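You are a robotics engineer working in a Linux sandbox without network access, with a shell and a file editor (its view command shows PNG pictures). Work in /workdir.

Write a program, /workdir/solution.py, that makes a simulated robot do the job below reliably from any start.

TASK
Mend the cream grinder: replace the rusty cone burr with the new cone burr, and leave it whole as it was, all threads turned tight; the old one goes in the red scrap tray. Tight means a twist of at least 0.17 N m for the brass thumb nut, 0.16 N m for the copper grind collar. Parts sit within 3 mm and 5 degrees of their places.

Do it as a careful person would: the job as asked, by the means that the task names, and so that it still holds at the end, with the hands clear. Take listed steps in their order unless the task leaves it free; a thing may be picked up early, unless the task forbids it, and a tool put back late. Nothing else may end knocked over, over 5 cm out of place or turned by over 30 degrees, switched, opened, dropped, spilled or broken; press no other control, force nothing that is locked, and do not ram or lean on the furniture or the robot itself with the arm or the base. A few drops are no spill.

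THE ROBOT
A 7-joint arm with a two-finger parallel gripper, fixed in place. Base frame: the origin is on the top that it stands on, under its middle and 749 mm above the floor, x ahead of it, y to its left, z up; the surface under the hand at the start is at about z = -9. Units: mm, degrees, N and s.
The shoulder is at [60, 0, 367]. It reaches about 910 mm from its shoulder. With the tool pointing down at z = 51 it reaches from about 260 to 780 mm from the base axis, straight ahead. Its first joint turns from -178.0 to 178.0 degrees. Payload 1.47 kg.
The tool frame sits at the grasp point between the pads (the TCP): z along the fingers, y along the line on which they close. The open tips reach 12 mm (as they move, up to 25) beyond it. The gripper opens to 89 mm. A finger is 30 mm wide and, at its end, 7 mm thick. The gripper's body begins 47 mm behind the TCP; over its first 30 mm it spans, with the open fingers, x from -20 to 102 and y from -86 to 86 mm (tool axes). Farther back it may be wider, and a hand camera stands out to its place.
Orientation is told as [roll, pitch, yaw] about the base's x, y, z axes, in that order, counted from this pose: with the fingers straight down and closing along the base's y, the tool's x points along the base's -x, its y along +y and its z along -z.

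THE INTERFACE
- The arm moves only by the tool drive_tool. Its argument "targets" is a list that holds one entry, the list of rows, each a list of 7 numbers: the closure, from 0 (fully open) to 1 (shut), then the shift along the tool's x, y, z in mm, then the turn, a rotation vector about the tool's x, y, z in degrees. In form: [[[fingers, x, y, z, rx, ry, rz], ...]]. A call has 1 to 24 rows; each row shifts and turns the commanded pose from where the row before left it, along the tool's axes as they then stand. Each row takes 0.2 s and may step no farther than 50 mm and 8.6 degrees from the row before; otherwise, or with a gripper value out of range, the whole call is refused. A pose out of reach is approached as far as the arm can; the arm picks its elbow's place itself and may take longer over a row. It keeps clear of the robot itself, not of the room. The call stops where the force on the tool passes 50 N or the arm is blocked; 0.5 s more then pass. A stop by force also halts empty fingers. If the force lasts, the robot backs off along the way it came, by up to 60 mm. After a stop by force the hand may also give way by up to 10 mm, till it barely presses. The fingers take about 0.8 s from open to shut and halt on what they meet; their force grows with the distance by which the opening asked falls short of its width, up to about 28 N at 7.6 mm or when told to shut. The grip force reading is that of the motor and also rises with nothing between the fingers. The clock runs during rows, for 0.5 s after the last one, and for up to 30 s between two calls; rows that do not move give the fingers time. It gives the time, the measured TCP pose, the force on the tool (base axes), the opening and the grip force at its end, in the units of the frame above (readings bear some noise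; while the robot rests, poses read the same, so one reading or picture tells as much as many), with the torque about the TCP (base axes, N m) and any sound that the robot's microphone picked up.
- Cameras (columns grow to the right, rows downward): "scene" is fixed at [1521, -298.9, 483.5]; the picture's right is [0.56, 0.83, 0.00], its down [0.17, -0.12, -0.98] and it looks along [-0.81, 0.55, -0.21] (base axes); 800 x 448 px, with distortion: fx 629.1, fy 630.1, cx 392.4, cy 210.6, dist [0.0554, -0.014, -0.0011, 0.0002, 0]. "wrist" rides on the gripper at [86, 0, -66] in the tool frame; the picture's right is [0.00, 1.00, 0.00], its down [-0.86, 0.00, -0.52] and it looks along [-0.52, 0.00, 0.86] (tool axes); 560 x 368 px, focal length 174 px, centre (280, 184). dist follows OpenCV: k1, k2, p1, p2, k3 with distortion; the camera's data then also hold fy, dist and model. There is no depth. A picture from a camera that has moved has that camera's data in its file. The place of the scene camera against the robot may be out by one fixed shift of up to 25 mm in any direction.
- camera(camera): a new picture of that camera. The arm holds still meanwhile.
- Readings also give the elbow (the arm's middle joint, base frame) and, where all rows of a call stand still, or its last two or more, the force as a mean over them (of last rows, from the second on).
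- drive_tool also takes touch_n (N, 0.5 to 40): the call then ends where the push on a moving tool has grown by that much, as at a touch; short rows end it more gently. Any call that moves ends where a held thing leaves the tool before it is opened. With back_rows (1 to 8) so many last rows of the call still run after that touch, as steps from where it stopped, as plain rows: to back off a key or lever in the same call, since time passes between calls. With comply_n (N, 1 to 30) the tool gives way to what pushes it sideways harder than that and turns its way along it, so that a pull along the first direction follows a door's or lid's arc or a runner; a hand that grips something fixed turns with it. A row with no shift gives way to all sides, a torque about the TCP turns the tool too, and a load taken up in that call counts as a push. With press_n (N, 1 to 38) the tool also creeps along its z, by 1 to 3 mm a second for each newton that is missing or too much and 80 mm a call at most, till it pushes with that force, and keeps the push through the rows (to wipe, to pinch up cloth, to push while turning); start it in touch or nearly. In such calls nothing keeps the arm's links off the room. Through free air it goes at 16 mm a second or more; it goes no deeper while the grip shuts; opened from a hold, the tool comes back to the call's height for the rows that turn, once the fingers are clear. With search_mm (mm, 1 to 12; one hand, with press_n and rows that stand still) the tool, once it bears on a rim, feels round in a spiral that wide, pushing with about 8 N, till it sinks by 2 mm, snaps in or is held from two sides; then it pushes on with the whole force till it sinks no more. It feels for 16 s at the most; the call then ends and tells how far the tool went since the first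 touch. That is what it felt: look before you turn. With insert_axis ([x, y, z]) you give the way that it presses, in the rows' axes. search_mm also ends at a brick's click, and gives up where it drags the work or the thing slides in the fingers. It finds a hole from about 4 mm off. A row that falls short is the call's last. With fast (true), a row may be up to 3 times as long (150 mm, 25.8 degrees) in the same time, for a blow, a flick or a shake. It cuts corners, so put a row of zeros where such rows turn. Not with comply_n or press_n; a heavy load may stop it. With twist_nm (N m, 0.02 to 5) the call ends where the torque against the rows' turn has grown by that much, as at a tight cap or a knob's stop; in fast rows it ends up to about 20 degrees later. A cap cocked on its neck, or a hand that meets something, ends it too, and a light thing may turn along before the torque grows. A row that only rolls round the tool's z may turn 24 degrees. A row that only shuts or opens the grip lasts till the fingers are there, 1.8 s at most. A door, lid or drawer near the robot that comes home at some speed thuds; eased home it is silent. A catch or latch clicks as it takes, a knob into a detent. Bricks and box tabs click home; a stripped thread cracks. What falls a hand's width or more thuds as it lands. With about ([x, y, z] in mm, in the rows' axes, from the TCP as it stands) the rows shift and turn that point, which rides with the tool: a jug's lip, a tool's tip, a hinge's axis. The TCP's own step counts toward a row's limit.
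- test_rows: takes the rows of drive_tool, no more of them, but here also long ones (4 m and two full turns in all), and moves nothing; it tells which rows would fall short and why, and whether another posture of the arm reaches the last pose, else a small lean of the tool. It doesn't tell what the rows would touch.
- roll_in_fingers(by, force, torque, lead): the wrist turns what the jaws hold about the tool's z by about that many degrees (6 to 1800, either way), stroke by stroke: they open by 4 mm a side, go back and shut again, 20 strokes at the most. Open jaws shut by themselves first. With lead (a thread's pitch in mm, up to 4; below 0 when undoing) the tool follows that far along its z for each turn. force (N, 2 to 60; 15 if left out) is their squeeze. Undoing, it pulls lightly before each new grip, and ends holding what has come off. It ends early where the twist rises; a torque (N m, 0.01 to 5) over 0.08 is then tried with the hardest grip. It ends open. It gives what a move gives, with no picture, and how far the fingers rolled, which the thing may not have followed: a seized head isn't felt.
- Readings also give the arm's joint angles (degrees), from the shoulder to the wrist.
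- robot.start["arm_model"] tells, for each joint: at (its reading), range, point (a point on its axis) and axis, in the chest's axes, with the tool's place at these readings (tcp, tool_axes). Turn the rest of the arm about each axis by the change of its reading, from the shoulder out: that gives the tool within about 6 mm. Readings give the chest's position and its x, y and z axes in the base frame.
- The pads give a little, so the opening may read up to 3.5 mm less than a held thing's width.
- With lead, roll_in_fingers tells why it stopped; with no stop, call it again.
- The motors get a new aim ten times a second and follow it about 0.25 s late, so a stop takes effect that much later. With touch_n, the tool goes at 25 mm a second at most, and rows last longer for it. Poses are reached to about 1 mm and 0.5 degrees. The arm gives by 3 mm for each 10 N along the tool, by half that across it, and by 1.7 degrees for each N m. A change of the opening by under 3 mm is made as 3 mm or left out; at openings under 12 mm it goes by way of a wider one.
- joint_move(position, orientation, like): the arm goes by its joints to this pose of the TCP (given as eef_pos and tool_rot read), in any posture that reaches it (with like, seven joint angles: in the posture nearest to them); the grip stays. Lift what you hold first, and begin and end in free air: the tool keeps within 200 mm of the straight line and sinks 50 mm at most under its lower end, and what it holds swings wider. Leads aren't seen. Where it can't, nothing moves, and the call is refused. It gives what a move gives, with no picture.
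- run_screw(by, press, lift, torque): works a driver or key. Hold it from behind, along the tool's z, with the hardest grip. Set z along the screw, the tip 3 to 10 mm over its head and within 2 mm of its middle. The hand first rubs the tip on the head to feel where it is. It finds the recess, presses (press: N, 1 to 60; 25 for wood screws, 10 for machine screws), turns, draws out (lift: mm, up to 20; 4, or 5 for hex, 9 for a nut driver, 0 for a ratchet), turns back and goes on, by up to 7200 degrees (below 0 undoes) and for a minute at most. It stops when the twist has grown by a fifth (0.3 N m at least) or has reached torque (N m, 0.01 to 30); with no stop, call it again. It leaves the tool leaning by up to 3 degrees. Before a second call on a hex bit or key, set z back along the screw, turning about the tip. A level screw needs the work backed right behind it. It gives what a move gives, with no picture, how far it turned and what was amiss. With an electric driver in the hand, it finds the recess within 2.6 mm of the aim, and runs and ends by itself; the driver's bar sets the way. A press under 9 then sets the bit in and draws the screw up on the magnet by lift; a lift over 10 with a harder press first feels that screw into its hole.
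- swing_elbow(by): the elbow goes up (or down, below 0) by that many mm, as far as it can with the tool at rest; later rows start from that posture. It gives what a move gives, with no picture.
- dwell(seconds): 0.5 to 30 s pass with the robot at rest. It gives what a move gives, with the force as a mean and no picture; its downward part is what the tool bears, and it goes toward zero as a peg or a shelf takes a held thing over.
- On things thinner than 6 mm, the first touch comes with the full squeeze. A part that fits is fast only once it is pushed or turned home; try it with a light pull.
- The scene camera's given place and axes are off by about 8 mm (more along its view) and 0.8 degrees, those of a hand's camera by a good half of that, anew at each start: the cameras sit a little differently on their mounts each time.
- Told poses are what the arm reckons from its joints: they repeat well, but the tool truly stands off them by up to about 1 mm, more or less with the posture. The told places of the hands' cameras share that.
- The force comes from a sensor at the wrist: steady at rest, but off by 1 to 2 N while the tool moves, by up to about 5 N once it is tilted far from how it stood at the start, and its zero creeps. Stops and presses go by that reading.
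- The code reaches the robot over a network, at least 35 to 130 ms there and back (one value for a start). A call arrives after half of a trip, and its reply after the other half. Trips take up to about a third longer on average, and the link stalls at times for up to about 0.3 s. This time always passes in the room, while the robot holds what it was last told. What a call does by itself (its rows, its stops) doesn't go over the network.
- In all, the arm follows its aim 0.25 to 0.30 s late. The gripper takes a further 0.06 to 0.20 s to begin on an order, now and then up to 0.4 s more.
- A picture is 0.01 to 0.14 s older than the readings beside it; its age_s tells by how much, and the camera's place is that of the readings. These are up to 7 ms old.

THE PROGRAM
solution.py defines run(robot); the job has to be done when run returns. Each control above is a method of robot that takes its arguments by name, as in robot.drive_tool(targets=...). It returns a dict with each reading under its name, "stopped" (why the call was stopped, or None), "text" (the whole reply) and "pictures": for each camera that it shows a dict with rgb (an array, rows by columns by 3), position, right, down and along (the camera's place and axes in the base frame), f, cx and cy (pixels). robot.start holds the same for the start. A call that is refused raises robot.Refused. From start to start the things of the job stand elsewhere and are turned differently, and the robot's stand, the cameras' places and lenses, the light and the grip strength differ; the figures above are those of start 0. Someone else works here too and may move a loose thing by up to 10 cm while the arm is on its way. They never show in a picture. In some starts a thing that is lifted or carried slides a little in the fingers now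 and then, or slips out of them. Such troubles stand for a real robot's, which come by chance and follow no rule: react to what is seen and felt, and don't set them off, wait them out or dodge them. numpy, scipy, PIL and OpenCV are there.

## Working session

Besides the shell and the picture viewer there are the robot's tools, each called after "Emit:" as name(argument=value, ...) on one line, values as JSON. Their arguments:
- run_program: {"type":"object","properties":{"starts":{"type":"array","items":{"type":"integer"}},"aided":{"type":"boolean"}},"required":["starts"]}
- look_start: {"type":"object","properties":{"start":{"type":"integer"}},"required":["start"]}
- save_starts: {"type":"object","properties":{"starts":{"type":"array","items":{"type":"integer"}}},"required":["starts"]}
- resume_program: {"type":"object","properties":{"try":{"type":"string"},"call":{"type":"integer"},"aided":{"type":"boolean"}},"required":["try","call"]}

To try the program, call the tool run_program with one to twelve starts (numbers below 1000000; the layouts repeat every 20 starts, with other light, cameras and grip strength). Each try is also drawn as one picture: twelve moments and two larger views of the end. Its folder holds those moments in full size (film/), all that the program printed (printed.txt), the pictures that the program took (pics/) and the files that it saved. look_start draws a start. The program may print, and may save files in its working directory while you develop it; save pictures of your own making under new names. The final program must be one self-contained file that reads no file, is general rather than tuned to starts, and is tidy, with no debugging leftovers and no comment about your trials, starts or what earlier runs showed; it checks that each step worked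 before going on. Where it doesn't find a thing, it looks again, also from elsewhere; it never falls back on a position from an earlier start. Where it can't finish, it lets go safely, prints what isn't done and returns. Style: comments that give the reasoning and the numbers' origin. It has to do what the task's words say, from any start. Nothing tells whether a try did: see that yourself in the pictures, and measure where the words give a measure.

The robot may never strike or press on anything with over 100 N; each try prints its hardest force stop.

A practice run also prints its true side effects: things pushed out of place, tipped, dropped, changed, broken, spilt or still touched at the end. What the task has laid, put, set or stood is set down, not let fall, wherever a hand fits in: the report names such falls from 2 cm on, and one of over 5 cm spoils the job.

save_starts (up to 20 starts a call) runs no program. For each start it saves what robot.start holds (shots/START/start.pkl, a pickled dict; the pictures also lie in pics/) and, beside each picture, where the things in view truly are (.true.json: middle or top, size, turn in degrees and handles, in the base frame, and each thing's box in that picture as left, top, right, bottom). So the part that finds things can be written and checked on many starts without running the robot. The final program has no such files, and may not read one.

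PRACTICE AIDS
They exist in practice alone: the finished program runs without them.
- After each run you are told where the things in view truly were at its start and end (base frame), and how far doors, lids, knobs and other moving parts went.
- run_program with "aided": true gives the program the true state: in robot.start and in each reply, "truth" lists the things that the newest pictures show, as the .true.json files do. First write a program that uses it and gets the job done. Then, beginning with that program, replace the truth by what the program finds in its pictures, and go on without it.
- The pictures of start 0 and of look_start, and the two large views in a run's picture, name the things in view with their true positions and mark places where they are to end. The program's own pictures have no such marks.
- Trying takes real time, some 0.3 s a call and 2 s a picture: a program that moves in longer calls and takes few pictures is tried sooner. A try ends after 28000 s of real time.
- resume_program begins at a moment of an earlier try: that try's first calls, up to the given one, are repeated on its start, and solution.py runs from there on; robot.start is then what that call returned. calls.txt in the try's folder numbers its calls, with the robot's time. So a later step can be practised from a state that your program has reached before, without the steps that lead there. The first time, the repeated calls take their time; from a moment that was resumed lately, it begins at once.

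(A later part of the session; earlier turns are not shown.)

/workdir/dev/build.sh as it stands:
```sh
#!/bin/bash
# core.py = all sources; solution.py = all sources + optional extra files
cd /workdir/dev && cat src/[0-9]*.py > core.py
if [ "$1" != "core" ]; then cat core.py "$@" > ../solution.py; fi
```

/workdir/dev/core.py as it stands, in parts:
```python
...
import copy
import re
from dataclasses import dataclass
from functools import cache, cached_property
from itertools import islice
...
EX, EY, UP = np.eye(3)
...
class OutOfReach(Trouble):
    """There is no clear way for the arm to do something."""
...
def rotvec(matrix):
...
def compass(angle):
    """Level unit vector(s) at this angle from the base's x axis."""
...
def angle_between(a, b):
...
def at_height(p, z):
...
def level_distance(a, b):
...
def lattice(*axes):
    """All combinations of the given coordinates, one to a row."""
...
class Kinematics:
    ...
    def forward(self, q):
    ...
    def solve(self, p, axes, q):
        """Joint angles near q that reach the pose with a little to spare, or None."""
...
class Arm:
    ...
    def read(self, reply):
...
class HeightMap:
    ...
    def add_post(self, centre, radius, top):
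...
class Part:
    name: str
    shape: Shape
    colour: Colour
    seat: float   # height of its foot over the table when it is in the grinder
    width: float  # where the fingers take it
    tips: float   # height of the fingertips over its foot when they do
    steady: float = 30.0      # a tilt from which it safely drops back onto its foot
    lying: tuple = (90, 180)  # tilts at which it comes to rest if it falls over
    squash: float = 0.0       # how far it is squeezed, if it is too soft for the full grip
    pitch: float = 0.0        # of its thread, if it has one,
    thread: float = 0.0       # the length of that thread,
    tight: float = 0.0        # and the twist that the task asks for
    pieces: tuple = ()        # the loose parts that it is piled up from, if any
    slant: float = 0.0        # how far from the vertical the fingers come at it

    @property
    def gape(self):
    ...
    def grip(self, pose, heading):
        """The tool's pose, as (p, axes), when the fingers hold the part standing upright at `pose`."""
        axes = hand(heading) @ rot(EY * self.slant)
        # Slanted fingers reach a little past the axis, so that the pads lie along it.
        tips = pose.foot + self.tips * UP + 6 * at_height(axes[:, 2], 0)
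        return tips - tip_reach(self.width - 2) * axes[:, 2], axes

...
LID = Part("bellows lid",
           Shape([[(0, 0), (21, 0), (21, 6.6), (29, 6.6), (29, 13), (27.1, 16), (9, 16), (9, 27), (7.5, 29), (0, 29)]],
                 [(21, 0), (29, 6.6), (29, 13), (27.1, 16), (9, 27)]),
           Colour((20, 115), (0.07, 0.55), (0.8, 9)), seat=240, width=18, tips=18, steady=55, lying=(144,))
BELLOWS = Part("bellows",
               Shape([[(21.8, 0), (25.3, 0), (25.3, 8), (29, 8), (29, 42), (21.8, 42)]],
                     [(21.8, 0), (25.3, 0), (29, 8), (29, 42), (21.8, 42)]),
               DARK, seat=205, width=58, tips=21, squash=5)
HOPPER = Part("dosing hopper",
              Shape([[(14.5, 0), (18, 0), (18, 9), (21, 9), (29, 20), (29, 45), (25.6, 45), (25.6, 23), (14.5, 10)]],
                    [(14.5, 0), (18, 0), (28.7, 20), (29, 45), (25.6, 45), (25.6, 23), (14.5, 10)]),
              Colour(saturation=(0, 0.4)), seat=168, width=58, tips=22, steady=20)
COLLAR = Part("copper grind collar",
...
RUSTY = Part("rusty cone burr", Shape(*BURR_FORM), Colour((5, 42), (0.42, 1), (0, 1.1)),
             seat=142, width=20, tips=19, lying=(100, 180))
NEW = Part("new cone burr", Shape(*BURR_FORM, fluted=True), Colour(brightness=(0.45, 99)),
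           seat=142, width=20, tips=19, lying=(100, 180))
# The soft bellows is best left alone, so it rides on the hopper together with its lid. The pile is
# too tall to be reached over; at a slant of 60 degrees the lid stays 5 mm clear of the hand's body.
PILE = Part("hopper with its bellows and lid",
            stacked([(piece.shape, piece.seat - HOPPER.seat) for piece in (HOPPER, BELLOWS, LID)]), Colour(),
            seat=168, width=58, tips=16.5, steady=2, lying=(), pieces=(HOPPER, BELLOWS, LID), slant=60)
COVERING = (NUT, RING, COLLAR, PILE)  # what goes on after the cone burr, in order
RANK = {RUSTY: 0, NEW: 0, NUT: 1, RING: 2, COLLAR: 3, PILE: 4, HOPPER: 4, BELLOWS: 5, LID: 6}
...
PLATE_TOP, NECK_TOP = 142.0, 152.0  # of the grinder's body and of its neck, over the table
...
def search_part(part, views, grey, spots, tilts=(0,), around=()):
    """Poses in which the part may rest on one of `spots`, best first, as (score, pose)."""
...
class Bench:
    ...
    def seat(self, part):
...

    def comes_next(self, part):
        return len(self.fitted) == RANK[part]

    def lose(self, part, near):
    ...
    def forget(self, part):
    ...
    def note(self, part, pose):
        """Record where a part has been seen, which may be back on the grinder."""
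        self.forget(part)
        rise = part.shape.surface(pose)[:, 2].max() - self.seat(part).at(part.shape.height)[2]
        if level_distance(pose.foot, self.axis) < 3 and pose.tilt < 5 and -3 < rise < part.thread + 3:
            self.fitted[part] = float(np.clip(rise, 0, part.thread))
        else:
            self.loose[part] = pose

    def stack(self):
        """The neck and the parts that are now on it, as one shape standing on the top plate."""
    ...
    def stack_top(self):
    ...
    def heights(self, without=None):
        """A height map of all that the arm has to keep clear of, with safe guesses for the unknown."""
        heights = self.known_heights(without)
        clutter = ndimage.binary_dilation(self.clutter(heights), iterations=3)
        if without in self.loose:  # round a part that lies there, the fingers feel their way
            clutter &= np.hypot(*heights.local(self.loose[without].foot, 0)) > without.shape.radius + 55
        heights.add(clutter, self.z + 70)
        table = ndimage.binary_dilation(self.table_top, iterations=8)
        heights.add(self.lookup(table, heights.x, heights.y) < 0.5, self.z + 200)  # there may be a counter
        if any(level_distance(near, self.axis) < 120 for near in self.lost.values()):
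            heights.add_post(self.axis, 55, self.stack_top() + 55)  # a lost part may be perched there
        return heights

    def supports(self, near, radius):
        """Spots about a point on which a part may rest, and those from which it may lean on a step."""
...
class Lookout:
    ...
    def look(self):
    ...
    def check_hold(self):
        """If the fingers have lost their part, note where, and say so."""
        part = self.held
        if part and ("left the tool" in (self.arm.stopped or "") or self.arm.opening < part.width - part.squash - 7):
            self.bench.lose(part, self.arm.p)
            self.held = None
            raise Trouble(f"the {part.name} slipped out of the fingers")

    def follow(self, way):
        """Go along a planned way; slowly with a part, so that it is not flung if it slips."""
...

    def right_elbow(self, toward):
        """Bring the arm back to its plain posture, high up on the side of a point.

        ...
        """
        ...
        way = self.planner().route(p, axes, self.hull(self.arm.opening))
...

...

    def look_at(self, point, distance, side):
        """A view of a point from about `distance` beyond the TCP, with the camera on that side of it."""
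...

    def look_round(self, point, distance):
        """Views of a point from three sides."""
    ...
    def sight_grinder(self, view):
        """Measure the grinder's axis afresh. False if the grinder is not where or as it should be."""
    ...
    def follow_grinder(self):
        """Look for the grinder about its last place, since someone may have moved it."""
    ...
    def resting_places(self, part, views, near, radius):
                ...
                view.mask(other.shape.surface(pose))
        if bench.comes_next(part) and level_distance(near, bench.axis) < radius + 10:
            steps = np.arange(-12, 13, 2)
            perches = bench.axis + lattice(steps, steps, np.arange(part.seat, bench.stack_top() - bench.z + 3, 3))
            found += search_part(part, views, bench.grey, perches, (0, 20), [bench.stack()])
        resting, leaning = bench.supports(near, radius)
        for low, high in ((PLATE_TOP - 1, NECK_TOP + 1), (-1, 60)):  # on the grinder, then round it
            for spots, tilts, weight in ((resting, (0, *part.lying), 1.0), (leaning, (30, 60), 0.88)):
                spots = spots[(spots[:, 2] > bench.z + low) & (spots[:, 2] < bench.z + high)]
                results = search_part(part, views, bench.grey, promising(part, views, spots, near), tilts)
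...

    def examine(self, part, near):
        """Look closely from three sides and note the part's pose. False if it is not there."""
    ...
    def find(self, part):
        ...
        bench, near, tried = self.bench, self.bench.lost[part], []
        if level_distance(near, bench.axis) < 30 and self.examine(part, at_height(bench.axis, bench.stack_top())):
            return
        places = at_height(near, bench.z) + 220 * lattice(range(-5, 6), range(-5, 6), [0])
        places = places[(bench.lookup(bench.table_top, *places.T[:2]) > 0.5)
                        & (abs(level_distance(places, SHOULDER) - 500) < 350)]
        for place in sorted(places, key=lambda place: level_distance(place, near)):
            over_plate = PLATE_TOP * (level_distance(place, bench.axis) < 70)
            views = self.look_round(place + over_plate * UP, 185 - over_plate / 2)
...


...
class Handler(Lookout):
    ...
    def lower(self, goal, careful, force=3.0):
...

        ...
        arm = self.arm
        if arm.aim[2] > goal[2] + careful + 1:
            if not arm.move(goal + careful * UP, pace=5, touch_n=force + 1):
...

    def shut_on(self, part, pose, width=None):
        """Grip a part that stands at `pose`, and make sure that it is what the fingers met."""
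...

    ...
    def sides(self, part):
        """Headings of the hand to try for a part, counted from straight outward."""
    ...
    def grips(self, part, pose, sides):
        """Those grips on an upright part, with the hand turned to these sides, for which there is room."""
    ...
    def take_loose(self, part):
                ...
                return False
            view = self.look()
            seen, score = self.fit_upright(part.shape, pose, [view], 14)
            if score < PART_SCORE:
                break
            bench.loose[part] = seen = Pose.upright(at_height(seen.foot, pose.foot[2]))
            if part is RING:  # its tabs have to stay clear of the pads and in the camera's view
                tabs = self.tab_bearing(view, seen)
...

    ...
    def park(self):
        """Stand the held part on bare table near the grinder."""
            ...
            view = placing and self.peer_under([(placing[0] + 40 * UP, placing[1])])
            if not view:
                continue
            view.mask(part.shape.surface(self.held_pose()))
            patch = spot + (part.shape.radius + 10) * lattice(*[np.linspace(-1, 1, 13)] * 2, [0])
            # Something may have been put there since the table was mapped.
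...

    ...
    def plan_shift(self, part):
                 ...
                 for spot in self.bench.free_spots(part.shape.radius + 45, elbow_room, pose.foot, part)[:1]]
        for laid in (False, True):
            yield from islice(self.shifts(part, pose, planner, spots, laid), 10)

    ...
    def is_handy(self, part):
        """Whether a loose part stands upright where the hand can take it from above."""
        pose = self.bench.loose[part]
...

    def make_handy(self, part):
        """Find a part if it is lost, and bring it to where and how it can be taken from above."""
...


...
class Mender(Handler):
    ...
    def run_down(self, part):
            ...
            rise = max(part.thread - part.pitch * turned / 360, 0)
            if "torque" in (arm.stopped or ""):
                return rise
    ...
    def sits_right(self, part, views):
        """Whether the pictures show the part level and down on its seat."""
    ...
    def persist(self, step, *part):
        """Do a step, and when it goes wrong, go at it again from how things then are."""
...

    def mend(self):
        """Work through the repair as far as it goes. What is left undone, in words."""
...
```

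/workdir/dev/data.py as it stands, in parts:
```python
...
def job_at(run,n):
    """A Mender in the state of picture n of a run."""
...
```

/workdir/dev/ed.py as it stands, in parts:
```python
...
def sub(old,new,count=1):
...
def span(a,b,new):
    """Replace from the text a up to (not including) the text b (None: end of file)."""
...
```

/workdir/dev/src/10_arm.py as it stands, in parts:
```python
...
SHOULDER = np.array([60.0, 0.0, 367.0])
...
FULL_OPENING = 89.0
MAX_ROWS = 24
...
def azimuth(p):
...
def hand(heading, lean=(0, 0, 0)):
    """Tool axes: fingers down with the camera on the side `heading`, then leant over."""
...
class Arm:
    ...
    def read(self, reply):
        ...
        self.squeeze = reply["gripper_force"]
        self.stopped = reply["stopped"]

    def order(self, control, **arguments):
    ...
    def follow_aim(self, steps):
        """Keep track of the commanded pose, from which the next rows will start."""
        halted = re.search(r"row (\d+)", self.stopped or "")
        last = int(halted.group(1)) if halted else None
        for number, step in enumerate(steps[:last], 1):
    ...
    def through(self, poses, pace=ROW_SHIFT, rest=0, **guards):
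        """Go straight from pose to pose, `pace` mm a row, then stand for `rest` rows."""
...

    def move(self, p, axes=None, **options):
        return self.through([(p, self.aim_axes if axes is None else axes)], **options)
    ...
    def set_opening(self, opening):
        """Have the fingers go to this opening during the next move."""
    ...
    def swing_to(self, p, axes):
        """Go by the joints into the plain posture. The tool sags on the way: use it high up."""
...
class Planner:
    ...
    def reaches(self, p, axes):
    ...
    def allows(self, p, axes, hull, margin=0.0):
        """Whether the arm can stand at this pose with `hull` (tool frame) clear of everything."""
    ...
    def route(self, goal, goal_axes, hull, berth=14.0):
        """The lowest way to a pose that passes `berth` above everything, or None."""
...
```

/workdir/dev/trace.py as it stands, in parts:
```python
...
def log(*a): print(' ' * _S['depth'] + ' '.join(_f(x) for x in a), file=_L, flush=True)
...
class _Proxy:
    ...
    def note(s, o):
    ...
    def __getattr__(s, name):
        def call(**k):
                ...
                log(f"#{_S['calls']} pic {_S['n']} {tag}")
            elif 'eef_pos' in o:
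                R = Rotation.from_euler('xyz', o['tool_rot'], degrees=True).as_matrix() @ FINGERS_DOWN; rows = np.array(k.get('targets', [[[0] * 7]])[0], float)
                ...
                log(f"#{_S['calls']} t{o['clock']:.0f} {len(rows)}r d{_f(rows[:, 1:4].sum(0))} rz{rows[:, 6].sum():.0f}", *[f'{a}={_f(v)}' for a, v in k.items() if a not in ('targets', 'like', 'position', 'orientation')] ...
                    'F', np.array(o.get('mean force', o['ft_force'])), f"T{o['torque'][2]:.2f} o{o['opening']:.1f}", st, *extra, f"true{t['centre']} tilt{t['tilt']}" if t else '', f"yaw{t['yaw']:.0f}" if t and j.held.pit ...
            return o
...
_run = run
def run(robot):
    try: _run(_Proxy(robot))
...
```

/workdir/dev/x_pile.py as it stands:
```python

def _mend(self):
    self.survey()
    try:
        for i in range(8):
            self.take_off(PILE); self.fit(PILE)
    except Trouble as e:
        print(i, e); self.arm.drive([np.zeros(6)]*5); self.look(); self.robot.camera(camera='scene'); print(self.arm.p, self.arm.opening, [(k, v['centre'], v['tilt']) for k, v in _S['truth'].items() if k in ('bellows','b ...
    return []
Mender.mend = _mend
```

```bash
cd /workdir/dev; python3 - <<'E'
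from ed import *
sub('''        # Slanted fingers reach a little past the axis, so that the pads lie along it.
        tips = pose.foot + self.tips * UP + 6 * at_height(axes[:, 2], 0)
''','''        # Of slanted pads only the upper corners pass the axis; the rest stays off the parts above and below.
        tips = pose.foot + self.tips * UP - 4 * at_height(axes[:, 2], 0)
''')
sub("tips=16.5, steady=2, lying=(), pieces=(HOPPER, BELLOWS, LID), slant=60)","tips=18, lying=(), pieces=(HOPPER, BELLOWS, LID), slant=50)")
sub("at a slant of 60 degrees","at a slant of 50 degrees")
sub("import re\n","import re\nfrom contextlib import suppress\n")
# arm
sub('''        self.stopped = reply["stopped"]
''','''        self.fell_short = "out of reach" in reply.get("text", "")
        self.stopped = reply["stopped"] or ("out of reach" if self.fell_short else "")
''')
sub('''self.stopped or "")
        last''','''self.stopped)
        last''')
sub('''in (self.arm.stopped or "") or''','''in self.arm.stopped or''')
sub('''"torque" in (arm.stopped or "")''','''"torque" in arm.stopped''')
sub('''    def move(self, p, axes=None''','''    def can_follow(self, poses):
        """Ask the robot whether its joints, as they now stand, allow a way through these poses."""
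        poses = [(self.aim, self.aim_axes), *poses[::-(len(poses) // MAX_ROWS + 1)][::-1]]
        rows = [np.r_[self.closure, (goal - p) @ axes, rotvec(axes.T @ goal_axes)].tolist()
                for (p, axes), (goal, goal_axes) in zip(poses, poses[1:])]
        try:
            return not self.robot.test_rows(targets=[rows])["text"].startswith("would fall short")
        except self.robot.Refused:
            return False

    def move(self, p, axes=None''')
span('''    def right_elbow''','''    def look_at''','''    def right_elbow(self, goal, goal_axes):
        """Bring the arm into its plain posture for a pose, high up on that side of the robot.

        Moves by rows let the elbow wander off sideways, most of all on long ways and as the hand leans over.
        """
        arm, planner, toward = self.arm, self.planner(), azimuth(goal)
        p = at_height(SHOULDER + 400 * compass(toward), self.OVERHEAD)
        way = planner.route(p, hand(toward - np.clip(arm.wound, -110, 110)), self.hull(arm.opening))
        if way:
            arm.through(way)
            if arm.p[2] > self.OVERHEAD - 20:
                with suppress(Trouble):  # the present posture may still do
                    arm.swing_to(p, goal_axes if planner.reaches(p, goal_axes) else hand(toward))

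    def travel(self, poses, opening=FULL_OPENING, margin=8.0):
        """Go to the first of these poses that has a clear way; empty fingers go to `opening`. False if none has."""
        arm, planner, hull = self.arm, self.planner(), self.hull(opening)
        berth = 22 if self.held else 14  # a carried part may slide down the fingers
        may_swing = not self.held
        for p, axes in poses:
            way = planner.allows(p, axes, hull, margin) and planner.route(p, axes, hull, berth)
            far = abs(azimuth(p) - azimuth(arm.p)) > 50 or angle_between(axes[:, 2], arm.axes[:, 2]) > 40
            if way is not False and may_swing and (far or abs(arm.q[2]) > 55 or not (way and arm.can_follow(way))):
                self.right_elbow(p, axes)
                may_swing, way = False, planner.route(p, axes, hull, berth)
            if way and arm.can_follow(way):
                if not self.held:
                    arm.set_opening(opening)
                self.follow(way)
                return True
        return False

''')
E
grep -n "def allows" -A4 src/10_arm.py; grep -n "def reaches" -A8 src/10_arm.py
```

```text
280:    def allows(self, p, axes, hull, margin=0.0):
281-        """Whether the arm can stand at this pose with `hull` (tool frame) clear of everything."""
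282-        clear = self.headroom(self.roomy if margin else self.tight, p + hull @ axes.T) >= margin
283-        return clear and self.reaches(p, axes)
284-
272:    def reaches(self, p, axes):
273-        wrist = p - self.WRIST_BACK * axes[:, 2] - SHOULDER
274-        if np.linalg.norm(wrist) < 260 or np.linalg.norm(wrist[:2]) < 225:  # the arm would fold onto itself
275-            return False
276-        chain = self.arm.chain
277-        q = chain.elbow_up(p, axes)
278-        return q is not None and self.headroom(self.for_links, chain.link_points(q)) > self.LINK_RADIUS
279-
280-    def allows(self, p, axes, hull, margin=0.0):
```

```bash
cd /workdir/dev; python3 - <<'E'
from ed import *
span('''        may_swing = not self.held
''','''    def look_at''','''        may_swing = not self.held

        def way_to(p, axes):
            way = planner.route(p, axes, hull, berth)
            return way if way and arm.can_follow(way) else None

        for p, axes in poses:
            if not planner.allows(p, axes, hull, margin):
                continue
            awkward = (abs(arm.q[2]) > 55 or abs(azimuth(p) - azimuth(arm.p)) > 50
                       or angle_between(axes[:, 2], arm.axes[:, 2]) > 40)
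            way = None if may_swing and awkward else way_to(p, axes)
            if may_swing and not way:
                self.right_elbow(p, axes)
                may_swing, way = False, way_to(p, axes)
            if way:
                if not self.held:
                    arm.set_opening(opening)
                self.follow(way)
                return True
        return False

''')
span('''        if arm.aim[2] > goal[2] + careful + 1:''','''    def shut_on''','''        free = arm.aim[2] < goal[2] + careful + 1 or arm.move(goal + careful * UP, pace=5, touch_n=force + 1)
        free = free and arm.move(goal + at_height(arm.aim - arm.p, 0), pace=1.6, touch_n=force)
        if arm.fell_short:
            raise OutOfReach("the arm does not reach that far down")
        return free

''')
sub("seat=168, width=58, tips=22, steady=20)","seat=168, width=58, tips=22, steady=20, lying=(52, 90, 180))")
sub("steady=55, lying=(144,))","steady=55,\n           lying=(90, 144), perches=(35, 72))")
sub("tips=21, squash=5)","tips=21, perches=(37,), squash=5)")
sub('''    squash: float = 0.0       #''','''    perches: tuple = ()       # heights at which it may ride on parts that have come down with it
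    squash: float = 0.0       #''')
sub('''    def comes_next(self, part):
        return len(self.fitted) == RANK[part]
''','''    def may_be_fitted(self, part):
        """Whether all that belongs under a part is on the grinder, or is lost along with it."""
        return sum(RANK[other] < RANK[part] for other in (*self.fitted, *self.lost)) == RANK[part] >= len(self.fitted)
''')
sub('''            self.fitted[part] = float(np.clip(rise, 0, part.thread))
''','''            self.fitted[part] = float(np.clip(rise, 0, part.thread))
            for other in [other for other in self.lost if other in PILE.pieces and RANK[other] < RANK[part]]:
                self.note(other, self.seat(other))  # nothing else could be holding it up
''')
sub('''        if bench.comes_next(part) and level_distance(near, bench.axis) < radius + 10:
            steps = np.arange(-12, 13, 2)
            perches = bench.axis + lattice(steps, steps, np.arange(part.seat, bench.stack_top() - bench.z + 3, 3))
            found += search_part(part, views, bench.grey, perches, (0, 20), [bench.stack()])
        resting, leaning = bench.supports(near, radius)
        for low, high in ((PLATE_TOP - 1, NECK_TOP + 1), (-1, 60)):  # on the grinder, then round it
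            for spots, tilts, weight in ((resting, (0, *part.lying), 1.0), (leaning, (30, 60), 0.88)):
''','''        if bench.may_be_fitted(part) and level_distance(near, bench.axis) < radius + 10:
            steps, top = np.arange(-12, 13, 2), max(bench.stack_top() - bench.z, part.seat + 9)
            spots = bench.axis + lattice(steps, steps, np.arange(part.seat, top + 3, 3))
            found += search_part(part, views, bench.grey, spots, (0, 20), [bench.stack()])
        resting, leaning = bench.supports(near, radius)
        riding = (resting + np.reshape(part.perches, (-1, 1, 1)) * UP).reshape(-1, 3)
        for low, high in ((PLATE_TOP - 1, NECK_TOP + 1), (-1, 90)):  # on the grinder, then round it
            for spots, tilts, weight in ((resting, (0, *part.lying), 1), (riding, (0,), 1), (leaning, (30, 60), 0.88)):
''')
sub('''        if level_distance(near, bench.axis) < 30 and self.examine(part, at_height(bench.axis, bench.stack_top())):
            return
''','''        if level_distance(near, bench.axis) < 30:
            with suppress(Trouble):  # the mishap may have shifted the grinder, or the part may hide it
                self.follow_grinder()
            if self.examine(part, at_height(bench.axis, max(bench.stack_top(), bench.z + part.seat))):
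                return
''')
sub('''        for place in sorted(places, key=lambda place: level_distance(place, near)):
''','''        places = sorted(places, key=lambda place: level_distance(place, near))
        for place in places[:1] if part.pieces else places:  # a pile does not get far in one piece
''')
sub('''            heights.add_post(self.axis, 55, self.stack_top() + 55)  # a lost part may be perched there
''','''            heights.add_post(self.axis, 55, max(self.stack_top(), self.z + part.seat) + part.shape.height + 20)
''')
sub('''        if any(level_distance(near, self.axis) < 120 for near in self.lost.values()):
''','''        for part, near in self.lost.items():
            if level_distance(near, self.axis) < 120:  # it may be perched on the grinder
    ''')
span('''        """Whether a loose part stands upright where''','''    def make_handy''','''        """Whether a loose part stands upright and by itself where the hand can take it."""
        pose = self.bench.loose[part]
        return (pose.tilt < 7 and pose.foot[2] < self.bench.z + 30 and 250 < level_distance(pose.foot, SHOULDER) < 660
                and bool(self.grips(part, pose, self.sides(part))))

''')
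sub('''        for laid in (False, True):
''','''        for laid in () if part.pieces else (False, True):
''')
sub('''            if not view:
                raise OutOfReach("the grinder cannot be reached")
''','''            if not view:
                self.park()  # with empty fingers the arm can change its posture
                raise OutOfReach("the grinder cannot be reached")
''')
sub('''        view = self.look()
        self.sight_grinder(view)
        top = at_height(bench.axis, bench.stack_top())
        if not (self.sits_right(part, [view]) or self.sits_right(part, self.look_round(top, 50))):
            bench.lose(part, top)
''','''        view, top = self.look(), at_height(bench.axis, bench.stack_top())
        self.sight_grinder(view)
        if not (self.sits_right(part, [view]) or self.sits_right(part, self.look_round(top, 50))):
            bench.axis = at_height(top, bench.z)  # a part that sits askew is no guide to the axis
            bench.lose(part, top)
''')
span('''    def mend(self):''','''def run(robot)''','''    def piecemeal(self, steps):
        """The steps that are left, with the pile's pieces found from the top down and handled one by one."""
        bench = self.bench
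        near = bench.loose[PILE].foot if PILE in bench.loose else bench.lost.get(PILE, bench.axis)
        bench.forget(PILE)
        bench.lost.update(dict.fromkeys(PILE.pieces, near))
        spelt_out = [("find the {}", self.fetch, piece) for piece in reversed(PILE.pieces)]
        for words, step, part in steps:
            pieces = part.pieces[::-1] if step == self.take_off else part.pieces
            spelt_out += [(words, step, piece) for piece in pieces or [part]]
        return spelt_out

    def mend(self):
        """Work through the repair as far as it goes. What is left undone, in words."""
        steps = [("find the grinder and the scrap tray", self.survey),
                 ("find the {}", self.fetch, NEW),  # before anything is taken apart
                 *[("take off the {}", self.take_off, part) for part in reversed(COVERING)],
                 ("put the {} in the scrap tray", self.scrap, RUSTY),
                 *[("fit the {}", self.fit, part) for part in (NEW, *COVERING)],
                 ("see that the {} is still in the tray", self.check_scrap, RUSTY)]
        while steps:
            try:
                self.persist(*steps[0][1:])
                del steps[0]
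            except Trouble as trouble:
                if steps[0][-1] is not PILE or self.held:
                    print(f"Giving up: {trouble}.")
                    break
                print(f"Going on piece by piece: {trouble}.")
                steps = self.piecemeal(steps)
        undone = [words.format(*(each.name for each in part)) for words, _, *part in steps]
        try:
            self.persist(self.withdraw)
        except Trouble:
            undone.append("lift the hand clear")
        return undone


''')
s=open('trace.py').read()
s=s.replace("if abs(o['joint angles'][2]) > 70 or","if abs(o['joint angles'][2]) > 50 or j and j.held is PILE and len(rows) > 8 and not k.get('touch_n') or")
s=s.replace("            elif 'eef_pos' in o:","            elif name == 'test_rows':\n                if o['text'].startswith('would') or _S['calls'] < 25: log(f\"#{_S['calls']} test\", o['text'][:120])\n            elif 'eef_pos' in o:")
open('trace.py','w').write(s)
E
./build.sh trace.py x_pile.py; python3 -c "import core"
```

```text
(no output)
```

Emit:
run_program(starts=[14,7,4,16], aided=true)

```text
start 14: the program ran to its end; ended at 71 s after 43 calls; force stops 0; side effects: none; picture: runs/037_start14/film.png
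truly, at the start (base frame, mm): cream grinder middle [481.0, 149.0, 83.0], turned -103.0 degrees; new cone burr middle [400.0, -175.0, 4.0], turned -4.0 degrees; dosing hopper middle [500.0, 144.0, 182.0], turned -103.0 degrees; bellows middle [500.0, 144.0, 218.0], turned -103.0 degrees; bellows lid middle [500.0, 144.0, 246.0], turned -103.0 degrees; copper grind collar middle [500.0, 144.0, 152.0], turned -103.0 degrees; red scrap tray top [709.0, 229.0, -4.0], turned -124.0 degrees
truly, at the end (base frame, mm): cream grinder middle [481.0, 149.0, 83.0], turned -103.0 degrees; new cone burr middle [400.0, -175.0, 4.0], turned -4.0 degrees; dosing hopper middle [473.0, 369.0, 14.0], turned -75.0 degrees; bellows middle [474.0, 369.0, 50.0], turned -76.0 degrees; bellows lid middle [474.0, 369.0, 78.0], turned -76.0 degrees; brass thumb nut middle [500.0, 144.0, 170.0], turned -104.0 degrees; copper grind collar middle [500.0, 144.0, 152.0], turned -103.0 degrees; red scrap tray middle [709.0, 229.0, 4.0], turned -124.0 degrees
0 the fingers met something on the way to the hopper with its bellows and lid
[491.3 353.5  88.2] 88.0 [('dosing hopper', [473.0, 369.0, 14.0], 0), ('bellows', [474.0, 369.0, 50.0], 0), ('bellows lid', [474.0, 369.0, 78.0], 0)]
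The grinder is mended.

start 7: the program ran to its end; ended at 519 s after 311 calls; force stops 0; side effects: none; picture: runs/037_start7/film.png
truly, at the start (base frame, mm): cream grinder middle [561.0, 200.0, 89.0], turned -42.0 degrees; new cone burr middle [802.0, 180.0, 25.0], turned -147.0 degrees; dosing hopper middle [574.0, 214.0, 189.0], turned -42.0 degrees; bellows middle [574.0, 214.0, 224.0], turned -42.0 degrees; bellows lid middle [574.0, 214.0, 253.0], turned -42.0 degrees; copper grind collar middle [574.0, 214.0, 158.0], turned -42.0 degrees; red scrap tray top [340.0, 355.0, 2.0], turned 1.0 degrees
truly, at the end (base frame, mm): cream grinder middle [561.0, 200.0, 89.0], turned -42.0 degrees; new cone burr middle [802.0, 180.0, 25.0], turned -147.0 degrees; dosing hopper middle [574.0, 214.0, 189.0], turned 140.0 degrees; bellows middle [574.0, 214.0, 224.0], turned 139.0 degrees; bellows lid middle [574.0, 214.0, 253.0], turned 139.0 degrees; copper grind collar middle [574.0, 214.0, 158.0], turned -42.0 degrees; red scrap tray top [340.0, 355.0, 2.0], turned 1.0 degrees; spare part card middle [767.0, 219.0, 10.0], turned -12.0 degrees; red scrap tray middle [340.0, 355.0, 10.0], turned 1.0 degrees; grinder leaflet middle [887.0, 377.0, 131.0], turned -9.0 degrees
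truly, parts that move: brown cake box right front ear turns from 90 (shut) to 0 (open) degrees: -0 at the start, -0 to -0 on the way, -0 at the end
The grinder is mended.

start 4: the program ran to its end; ended at 535 s after 326 calls; force stops 0; side effects: none; picture: runs/037_start4/film.png
truly, at the start (base frame, mm): cream grinder middle [483.0, 195.0, 85.0], turned -38.0 degrees; new cone burr middle [710.0, 272.0, 21.0], turned -136.0 degrees; dosing hopper middle [495.0, 210.0, 184.0], turned -38.0 degrees; bellows middle [495.0, 210.0, 220.0], turned -38.0 degrees; bellows lid middle [495.0, 210.0, 248.0], turned -38.0 degrees; copper grind collar middle [495.0, 210.0, 154.0], turned -38.0 degrees; red scrap tray top [271.0, 275.0, -2.0], turned -10.0 degrees
truly, at the end (base frame, mm): cream grinder middle [483.0, 195.0, 85.0], turned -38.0 degrees; new cone burr middle [710.0, 272.0, 21.0], turned -136.0 degrees; dosing hopper middle [496.0, 210.0, 184.0], turned 140.0 degrees; bellows middle [496.0, 211.0, 220.0], turned 140.0 degrees; bellows lid middle [496.0, 211.0, 248.0], turned 140.0 degrees; copper grind collar middle [495.0, 210.0, 154.0], turned -38.0 degrees; red scrap tray top [271.0, 275.0, -2.0], turned -10.0 degrees; spare part card middle [711.0, 233.0, 6.0], turned -8.0 degrees; red scrap tray middle [271.0, 275.0, 6.0], turned -10.0 degrees
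The grinder is mended.

start 16: the program ran to its end; ended at 629 s after 331 calls; force stops 0; side effects: none; picture: runs/037_start16/film.png
truly, at the start (base frame, mm): cream grinder middle [213.0, 432.0, 87.0], turned -97.0 degrees; new cone burr middle [307.0, 267.0, 23.0], turned 39.0 degrees; dosing hopper middle [232.0, 430.0, 186.0], turned -97.0 degrees; bellows middle [232.0, 430.0, 222.0], turned -97.0 degrees; bellows lid middle [232.0, 430.0, 250.0], turned -97.0 degrees; copper grind collar middle [232.0, 430.0, 156.0], turned -97.0 degrees; red scrap tray top [179.0, 718.0, 0.0], turned -89.0 degrees; grinder leaflet middle [538.0, 157.0, 128.0], turned -69.0 degrees; spare part card middle [289.0, 249.0, 8.0], turned -72.0 degrees
truly, at the end (base frame, mm): cream grinder middle [213.0, 432.0, 87.0], turned -97.0 degrees; new cone burr middle [307.0, 267.0, 23.0], turned 39.0 degrees; dosing hopper middle [231.0, 429.0, 186.0], turned -161.0 degrees; bellows middle [231.0, 429.0, 222.0], turned -161.0 degrees; bellows lid middle [232.0, 430.0, 250.0], turned -161.0 degrees; copper grind collar middle [232.0, 430.0, 156.0], turned -97.0 degrees; red scrap tray top [179.0, 718.0, 0.0], turned -89.0 degrees; spare part card middle [289.0, 249.0, 8.0], turned -72.0 degrees; red scrap tray middle [179.0, 718.0, 8.0], turned -89.0 degrees; red t-shirt middle [532.0, 509.0, 17.0], its own corners (two of the hem, then the upper outer ends) [[485.0, 481.0, -1.0], [536.0, 516.0, -3.0], [571.0, 451.0, -3.0], [477.0, 619.0, -3.0]], the middle of its top edge [574.0, 549.0, -3.0], 22% lying open
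truly, parts that move: brown cake box lid turns from 90 (shut) to 0 (open) degrees: 0 at the start, 0 to 0 on the way, 0 at the end; brown cake box right lid wing turns from 90 (shut) to 0 (open) degrees: 0 at the start, 0 to 0 on the way, 0 at the end
The grinder is mended.
```

```bash
cd /workdir/dev; python3 lg.py 037_start14 '=survey' 42 | grep -v pic | cut -c1-180; for s in 7 4 16; do echo $s $(grep -c '>coax pile 0' ../runs/037_start$s/log.txt) $(grep -c '>coax pile 1' ../runs/037_start$s/log.txt) $(grep -c 'tilt[2-9]' ../runs/037_start$s/log.txt) $(grep -c 'test would' ../runs/037_start$s/log.txt); grep sits_right ../runs/037_start$s/log.txt | awk '{printf "%s %s %s; ",$2,$3,$6}'; echo; done
```

```text
=survey [0.9 6 1.9 -0.3 0 -0.1] [500.1 144.2 -8.1] 256.67 (tray, [707.4 227.6 -8.1], 55) (card, [389.4 -97.8 -8.1], 20.83) (leaflet, [396.1 -251.8 -8.1], 235.83)
>take_off pile
>over_grinder pile
>right_elbow [502.9 124.6 293.9] H(98.1 l49.5,7.1)
#18 t33 d[12.2 -64.4 -103.1] rz12 | [444.1 107.9 394.5] H(125.9) F [0.3 0 0.1] T0 o88.8
#19 t35 | [445.1 108.5 394.8] H(98.4 l49.5,7.2) F [-0.3 -0.5 0.7] T-0.03 o88.8
#20 test every row is in reach
#21 t36 d[-72.4 59.5 70.9] | [502.5 125 294.2] H(98.5 l49.5,7.3) F [0 -0.8 0.9] T0.01 o82.0
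=fit_upright -> (P([500.4 144 133.9]), 0.43)
=sight_grinder True [500.3 144.1 -8.1] 256.67
>grip pile P([500.3 144.1 159.9])
#23 t41 d[-74.6 0.3 62.2] tn=6 | [502.5 123.8 197.3] H(98.4 l49.5,7.2) F [0 -0.7 0.8] T0 o82.0
#24 t42 d[-3.5 0.7 3.7] tn=5 | [503.6 125.2 192.9] H(98.4 l49.5,7.2) F [0.2 -0.6 0.9] T0.03 o82.0
#25 t44 d[0 0 0] | [503.7 125.1 193] H(98.3 l49.5,7.1) F [-0.5 -0.7 2.6] T0.01 o58.0
=shut_on P([-13 0 35.9] t130.0@0) None 27.30
#26 t46 d[32 0 -26.9] | [503 124.3 233.8] H(98.3 l49.4,7.1) F [-0.1 -0.5 -0.2] T-0.01 o58  true[500, 144, 223] tilt0
>park
#28 t52 d[-2.6 194.7 259.6] rz-15 | [618.8 377.5 65.4] H(121.6 l42.5,26.3) F [-0.1 -0.7 -0.2] T-0.04 o57.6  true[608, 394, 53] tilt0  q[10, 78, 19, 47, 30, 71, -118]
>set_down [482.2 351.9 24.9] H(121.8 l42.5,26.3)
#31 t56 d[22.8 -129.9 46.2] | [482.7 351.9 53.2] H(121.6 l42.5,26.3) F [0.2 -1 -0.2] T-0.03 o57.6  true[472, 369, 41] tilt0  q[3, 54, 23, 99, 40, 48, -134]
#32 t57 d[-17.6 -0.1 14.9] tn=4 | [482.9 352.2 42.1] H(121.6 l42.5,26.3) F [-0.1 -0.6 -0.4] T-0.04 o57.6 row 4: the arm was blocked true[472, 369, 30] tilt0
#33 t59 d[0 0 0] | [482.9 352.3 42.1] H(121.6 l42.5,26.3) F [0 -0.6 0.7] T-0.02 o88.8
#34 t60 d[26.8 -0.1 -22.5] | [482.8 352.2 77.3] H(121.6 l42.5,26.3) F [0.3 -0.8 0.9] T-0.01 o88.8
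>fit pile
>take_loose pile
#36 t62 d[36.9 -0.1 -31.9] | [482.2 351.5 125.9] H(121.6 l42.5,26.3) F [0.2 -0.6 1.2] T0 o82.0
=fit_upright -> (P([474.1 369.1 -8.1]), 0.56)
>grip pile P([474.1 369.1 -8.1])
#38 t66 d[-74.5 1.8 62.1] tn=6 | [491 354 43.7] H(121.8 l42.6,25.6) F [-0.9 -0.8 -0.7] T-0.09 o82 row 20: the arm was blocked (forearm on something outside)
#39 t68 d[0 0 0] | [490.9 353.9 43.7] H(121.9 l42.6,25.7) F [0.2 -0.8 1.2] T-0.01 o88.0
#40 t69 d[34.3 0.5 -29.1] | [491.2 353.6 88.3] H(121.9 l42.6,25.7) F [0.4 -0.6 1] T0.01 o88.0
!!grip Trouble('the fingers met something on the way to the hopper with its bellows and lid')
#41 t71 d[0 0 0] | [491.3 353.5 88.2] H(121.9 l42.6,25.7) F [0.2 -0.8 1.1] T0.02 o88.0

7 6 4 13 0
True 0.55 1.4]; True 0.57 1.6]; True 0.58 1.4]; True 0.56 1.8]; True 0.58 1.2]; True 0.60 1.6]; True 0.58 1.8]; True 0.57 1.0]; 
4 7 5 12 0
True 0.53 0.1]; True 0.53 0.1]; True 0.52 0.1]; True 0.53 0.1]; True 0.54 -0.1]; True 0.54 -0.0]; True 0.52 -0.1]; True 0.54 0.1]; 
16 1 0 11 0
True 0.57 0.3]; True 0.57 0.3]; True 0.58 0.6]; True 0.59 0.4]; True 0.58 0.5]; True 0.58 0.5]; True 0.58 0.6]; True 0.56 0.3]; 
```

```bash
cd /workdir/dev; for a in "7 1" "7 2" "4 2" "4 3"; do set -- $a; python3 lg.py 037_start$1 '>offer' 'pic.*fit' -n $2 | grep -v 'pic\|fit_up' | cut -c1-220; echo; done; grep 'tilt[2-9]' ../runs/037_start{16,7,4}/log.txt | sed 's/.*start//' | awk '{printf "%s %s %s; ", $1,$2,$0~/q\[/?"":$NF}'; python3 - <<'E'
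from data import *
from core import *
j=job_at('037_start14',9); c=j.arm.chain
q=c.solve(np.array([482.9,352.2,42.1]),hand(121.6,[42.5,26.3,0]),np.array([3,54,23,99,40,48,-134.])); print(q); r=c.forward(q); print(r[2][3:],r[3][3:])
E
```

```text
>offer pile
#44 t79 d[221.5 66 -23.9] rz-10 | [717.7 173.4 241.4] H(102.3 l48.6,10.7) F [-0.5 0.2 -1.4] T-0.09 o57.7  true[712, 194, 231] tilt0  q[-4, 59, 9, 52, 40, 83, -111]
=sight_held P([-12.4 0 36] t130.0@0) 0.75 (0.47, [-0.5 1 -0.8])
=sight_grinder True [576.2 213.3 -1.6] 317
#46 t82 d[32 -129.4 38.2] | [580.1 194.6 240.5] H(102.7 l48.6,11.1) F [-0.3 0.4 -2] T-0.04 o57.7  true[574, 215, 230] tilt0
#47 t83 d[-15.4 0 13] tn=4 | [580 194.6 221.3] H(102.7 l48.6,11.1) F [-0.4 0.4 -1.3] T-0.06 o57.7  true[574, 215, 211] tilt0
#48 t86 d[-24 0.3 19.5] tn=3 | [580.3 194.1 204.6] H(102.6 l48.6,11.0) F [-0.7 -1.3 -1] T-0.07 o57.7 row 13: touch true[575, 215, 194] tilt0
=sight_held P([-12.4 0 36] t130.0@0) 0.25 (0.49, [0 1 -0.2])
>coax pile 0
#50 t88 d[0 0 0] press_n=5 insert_axis=(-0.77, 0, 0.64) | [580.5 194.1 204.5] H(103 l48.8,11.2) F [-2.5 -2 3.1] T0.01 o57.7  true[575, 215, 194] tilt0
#51 t89 d[-28.6 0.1 23.8] tn=3 | [580.3 194 203.5] H(103 l48.8,11.1) F [-1 -0.8 -1.4] T-0.09 o57.7 row 3: touch true[574, 214, 193] tilt0
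=sight_held P([-12.4 0 36] t130.0@0) -0.25 (0.48, [-0.5 0.5 0.2])
>coax pile 1
#53 t107 d[0 0 0] press_n=7 search_mm=3 insert_axis=(-0.77, 0, 0.64) | [580.4 193.3 198.2] H(104.1 l49.5,11.9) F [-1 -0.6 4.8] T-0.07 o57.4  the tool went since the first touch: [0.3, -0.8, -0.5] true[574, 214, 189] tilt
#54 t108 d[-28.2 0.3 24.3] tn=3 | [580 192.9 198.2] H(104 l49.5,11.8) F [0.6 0.6 0.5] T-0.13 o57.4 row 3: touch true[573, 214, 189] tilt0
=sight_held P([-12.4 0 36] t130.0@0) -0.75 (0.46, [0 1.5 0.8])
#56 t110 d[0 0 0] | [579.8 191.9 198.2] H(103.9 l48.9,11.8) F [-0.7 0.3 -0.2] T-0.13 o82.5
#57 t112 d[83.7 0 -70.2] | [579.3 190.6 307.7] H(103.9 l48.9,11.8) F [-0.6 -0.2 -0.5] T-0.10 o82.5

>offer pile
#83 t154 d[221 65 -24.1] rz-10 | [716.3 173.7 240.8] H(102.5 l48.7,10.9) F [-0.5 0.1 -2] T-0.08 o57.7  true[711, 194, 230] tilt0  q[-3, 58, 6, 52, 43, 84, -112]
=sight_held P([-11.9 0 35.9] t130.2@0) 0.75 (0.47, [0 0 -0.8])
=sight_grinder True [576.6 213.6 -1.6] 317
#85 t156 d[31.8 -128.2 38] | [580.1 193.6 240.9] H(102.5 l48.6,10.9) F [-0.2 0.3 -1.5] T-0.05 o57.7  true[575, 213, 230] tilt0
#86 t158 d[-15.4 0 12.9] tn=4 | [580.3 193.6 221.2] H(102.5 l48.6,10.9) F [-0.3 0.3 -1.7] T-0.04 o57.7  true[575, 214, 210] tilt0
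#87 t161 d[-23.3 0.7 20.3] tn=3 | [580.6 193.8 199.4] H(102.6 l48.7,11.0) F [-1.1 0.3 -0.5] T-0.08 o57.7 row 16: touch true[575, 214, 189] tilt0
#88 t163 d[0 0 0] | [580.6 193.8 199.3] H(102.6 l48.7,11.0) F [-0.7 0.4 -0.4] T-0.07 o82.1
#89 t165 d[82.7 0 -69.4] | [580 193.4 307.3] H(102.5 l48.6,10.9) F [-0.6 0.2 -0.6] T-0.10 o82.1

>offer pile
#85 t150 d[193.8 19.8 -57.2] rz-9 | [638.9 178.1 236.5] H(105.7 l48,13.6) F [1.1 -0.4 -1.8] T0.11 o57.2  true[633, 198, 226] tilt0  q[-10, 42, 16, 82, 39, 74, -120]
=sight_held P([-12.4 0 35.8] t129.8@-0) 1 (0.31, [0 -0.5 -1])
=sight_grinder True [496.4 208.7 -6.1] 322.50
#87 t152 d[31.3 -129 37.3] | [501.6 189.5 236.8] H(105.6 l48.1,13.4) F [1.4 -0.5 -1.6] T0.13 o57.2  true[496, 210, 226] tilt0
#88 t153 d[-15.4 0 12.9] tn=4 | [501.8 190 216.5] H(105.6 l48,13.5) F [1.3 -0.3 -1.6] T0.13 o57.2  true[497, 210, 206] tilt0
#89 t156 d[-23.7 -0.1 19.9] tn=3 | [501.5 190 200.5] H(105.7 l48,13.6) F [0.2 -1 -0.7] T0.12 o57.2 row 12: touch true[496, 210, 190] tilt0
=sight_held P([-12.4 0 35.8] t129.8@-0) 0.50 (0.36, [0 -0.5 -0.5])
>coax pile 0
#91 t158 d[0 0 0] press_n=5 insert_axis=(-0.77, 0, 0.64) | [501.5 190 200.3] H(105.9 l48.2,13.6) F [-1.9 -1.5 3.7] T0.14 o57.2  true[496, 210, 190] tilt0
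#92 t159 d[-28.6 0.1 23.9] tn=3 | [501.2 189.9 200.1] H(106 l48.2,13.7) F [0.8 -0.6 -1.4] T0.12 o57.2 row 2: touch true[496, 210, 190] tilt0
=sight_held P([-12.4 0 35.8] t129.8@-0) 1.25 (0.33, [0 0 -1.2])
>coax pile 1
#94 t175 d[0 0 0] press_n=7 search_mm=3 insert_axis=(-0.77, 0, 0.64) | [500.4 190.2 194.6] H(106 l48.7,13.7) F [0.7 -0.4 4.8] T0.09 o57.2 row 3: it sank and bears again, or is held from two sides the tool went since the 
#95 t176 d[-28.8 -0.1 23.6] tn=3 | [500.4 190.2 194.6] H(106 l48.7,13.7) F [1 -0.2 0] T0.11 o57.2 row 2: touch true[495, 211, 184] tilt0
=sight_held P([-12.4 0 35.8] t129.8@-0) 0.75 (0.36, [0 0.5 -0.8])
#97 t178 d[0 0 0] | [500.4 190.2 194.5] H(106 l48.7,13.7) F [1 -0.3 -0.3] T0.10 o82.5
#98 t180 d[83.7 0.4 -68.7] | [500.5 190 303.1] H(105.9 l48.6,13.6) F [1.1 -0.5 -0.5] T0.10 o82.5

>offer pile
#125 t222 d[197.5 26.5 -52.2] rz-10 | [638.8 177.6 237] H(105.4 l48,13.5) F [1.3 -0.5 -1.8] T0.12 o57.2  true[634, 198, 227] tilt0  q[-12, 42, 18, 82, 37, 73, -119]
=sight_held P([-12.1 0 35.8] t129.8@0) 1 (0.34, [0.5 -0.5 -1])
=sight_grinder True [496.3 208.9 -6.1] 322.50
#127 t225 d[31.2 -129 37.3] | [501.4 190.1 237.4] H(105.4 l48.1,13.4) F [1.4 -0.5 -2.1] T0.14 o57.2  true[496, 210, 227] tilt0
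#128 t226 d[-15.6 0 13.1] tn=4 | [502.1 190.1 216.8] H(105.3 l48.2,13.4) F [1.1 -0.6 -1.4] T0.10 o57.2  true[496, 210, 207] tilt0
#129 t229 d[-23.7 -0.5 19.8] tn=3 | [501.1 190.2 199.3] H(105.3 l48.1,13.4) F [1.4 -0.6 -1.6] T0.14 o57.2 row 13: touch true[496, 210, 189] tilt0
=sight_held P([-12.1 0 35.8] t129.8@0) 0.50 (0.35, [0.5 -0.5 -0.5])
>coax pile 0
#131 t231 d[0 0 0] press_n=5 insert_axis=(-0.77, 0, 0.64) | [501.4 189.6 194.7] H(105.5 l48.1,13.5) F [0 -0.3 -0.8] T0.16 o57.2  true[496, 210, 185] tilt0
#132 t232 d[-28.4 0.1 24.1] tn=3 | [501.4 189.5 194.6] H(105.6 l48.3,13.6) F [0.4 -0.2 -0.2] T0.14 o57.2 row 2: touch true[496, 210, 184] tilt0
=sight_held P([-12.1 0 35.8] t129.8@0) 0.50 (0.34, [0 -0.5 -0.5])
#134 t234 d[0 0 0] | [501.3 189.5 194.5] H(105.6 l48.3,13.6) F [1.1 -0.2 -0.6] T0.13 o81.5
#135 t236 d[83 0 -69.6] | [501.9 189.9 303] H(105.6 l48.3,13.6) F [1.3 -0.4 -0.8] T0.12 o81.5

16/log.txt: #127 ; 16/log.txt: #129 tilt2; 16/log.txt: #130 tilt2; 16/log.txt: #131 tilt2; 16/log.txt: #133 tilt2; 16/log.txt: #134 tilt2; 16/log.txt: #260 ; 16/log.txt: #261 tilt3; 16/log.txt: #264 ; 16/log.txt: #265 tilt3; 16/log.txt: #266 tilt2; 7/log.txt: #138 ; 7/log.txt: #141 ; 7/log.txt: #142 tilt4; 7/log.txt: #143 tilt4; 7/log.txt: #177 ; 7/log.txt: #180 ; 7/log.txt: #181 tilt2; 7/log.txt: #182 tilt2; 7/log.txt: #259 tilt2; 7/log.txt: #261 ; 7/log.txt: #263 tilt2; 7/log.txt: #264 tilt2; 7/log.txt: #265 tilt2; 4/log.txt: #28 ; 4/log.txt: #29 tilt2; 4/log.txt: #32 ; 4/log.txt: #33 tilt2; 4/log.txt: #34 tilt2; 4/log.txt: #266 ; 4/log.txt: #267 tilt2; 4/log.txt: #302 ; 4/log.txt: #303 tilt2; 4/log.txt: #306 ; 4/log.txt: #307 tilt2; 4/log.txt: #308 tilt2; [   3.52   55.62   24.02   98.86   40.53   48.09 -134.75]
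[[327.12  37.67 492.8 ]
 [518.19 192.32 242.1 ]
 [518.19 192.32 242.1 ]
 [543.1  254.41 138.65]] [[-0.29  0.9   0.34]
 [ 0.36  0.42 -0.83]
 [ 0.36  0.76  0.54]
 [-0.4   0.65 -0.64]]
```

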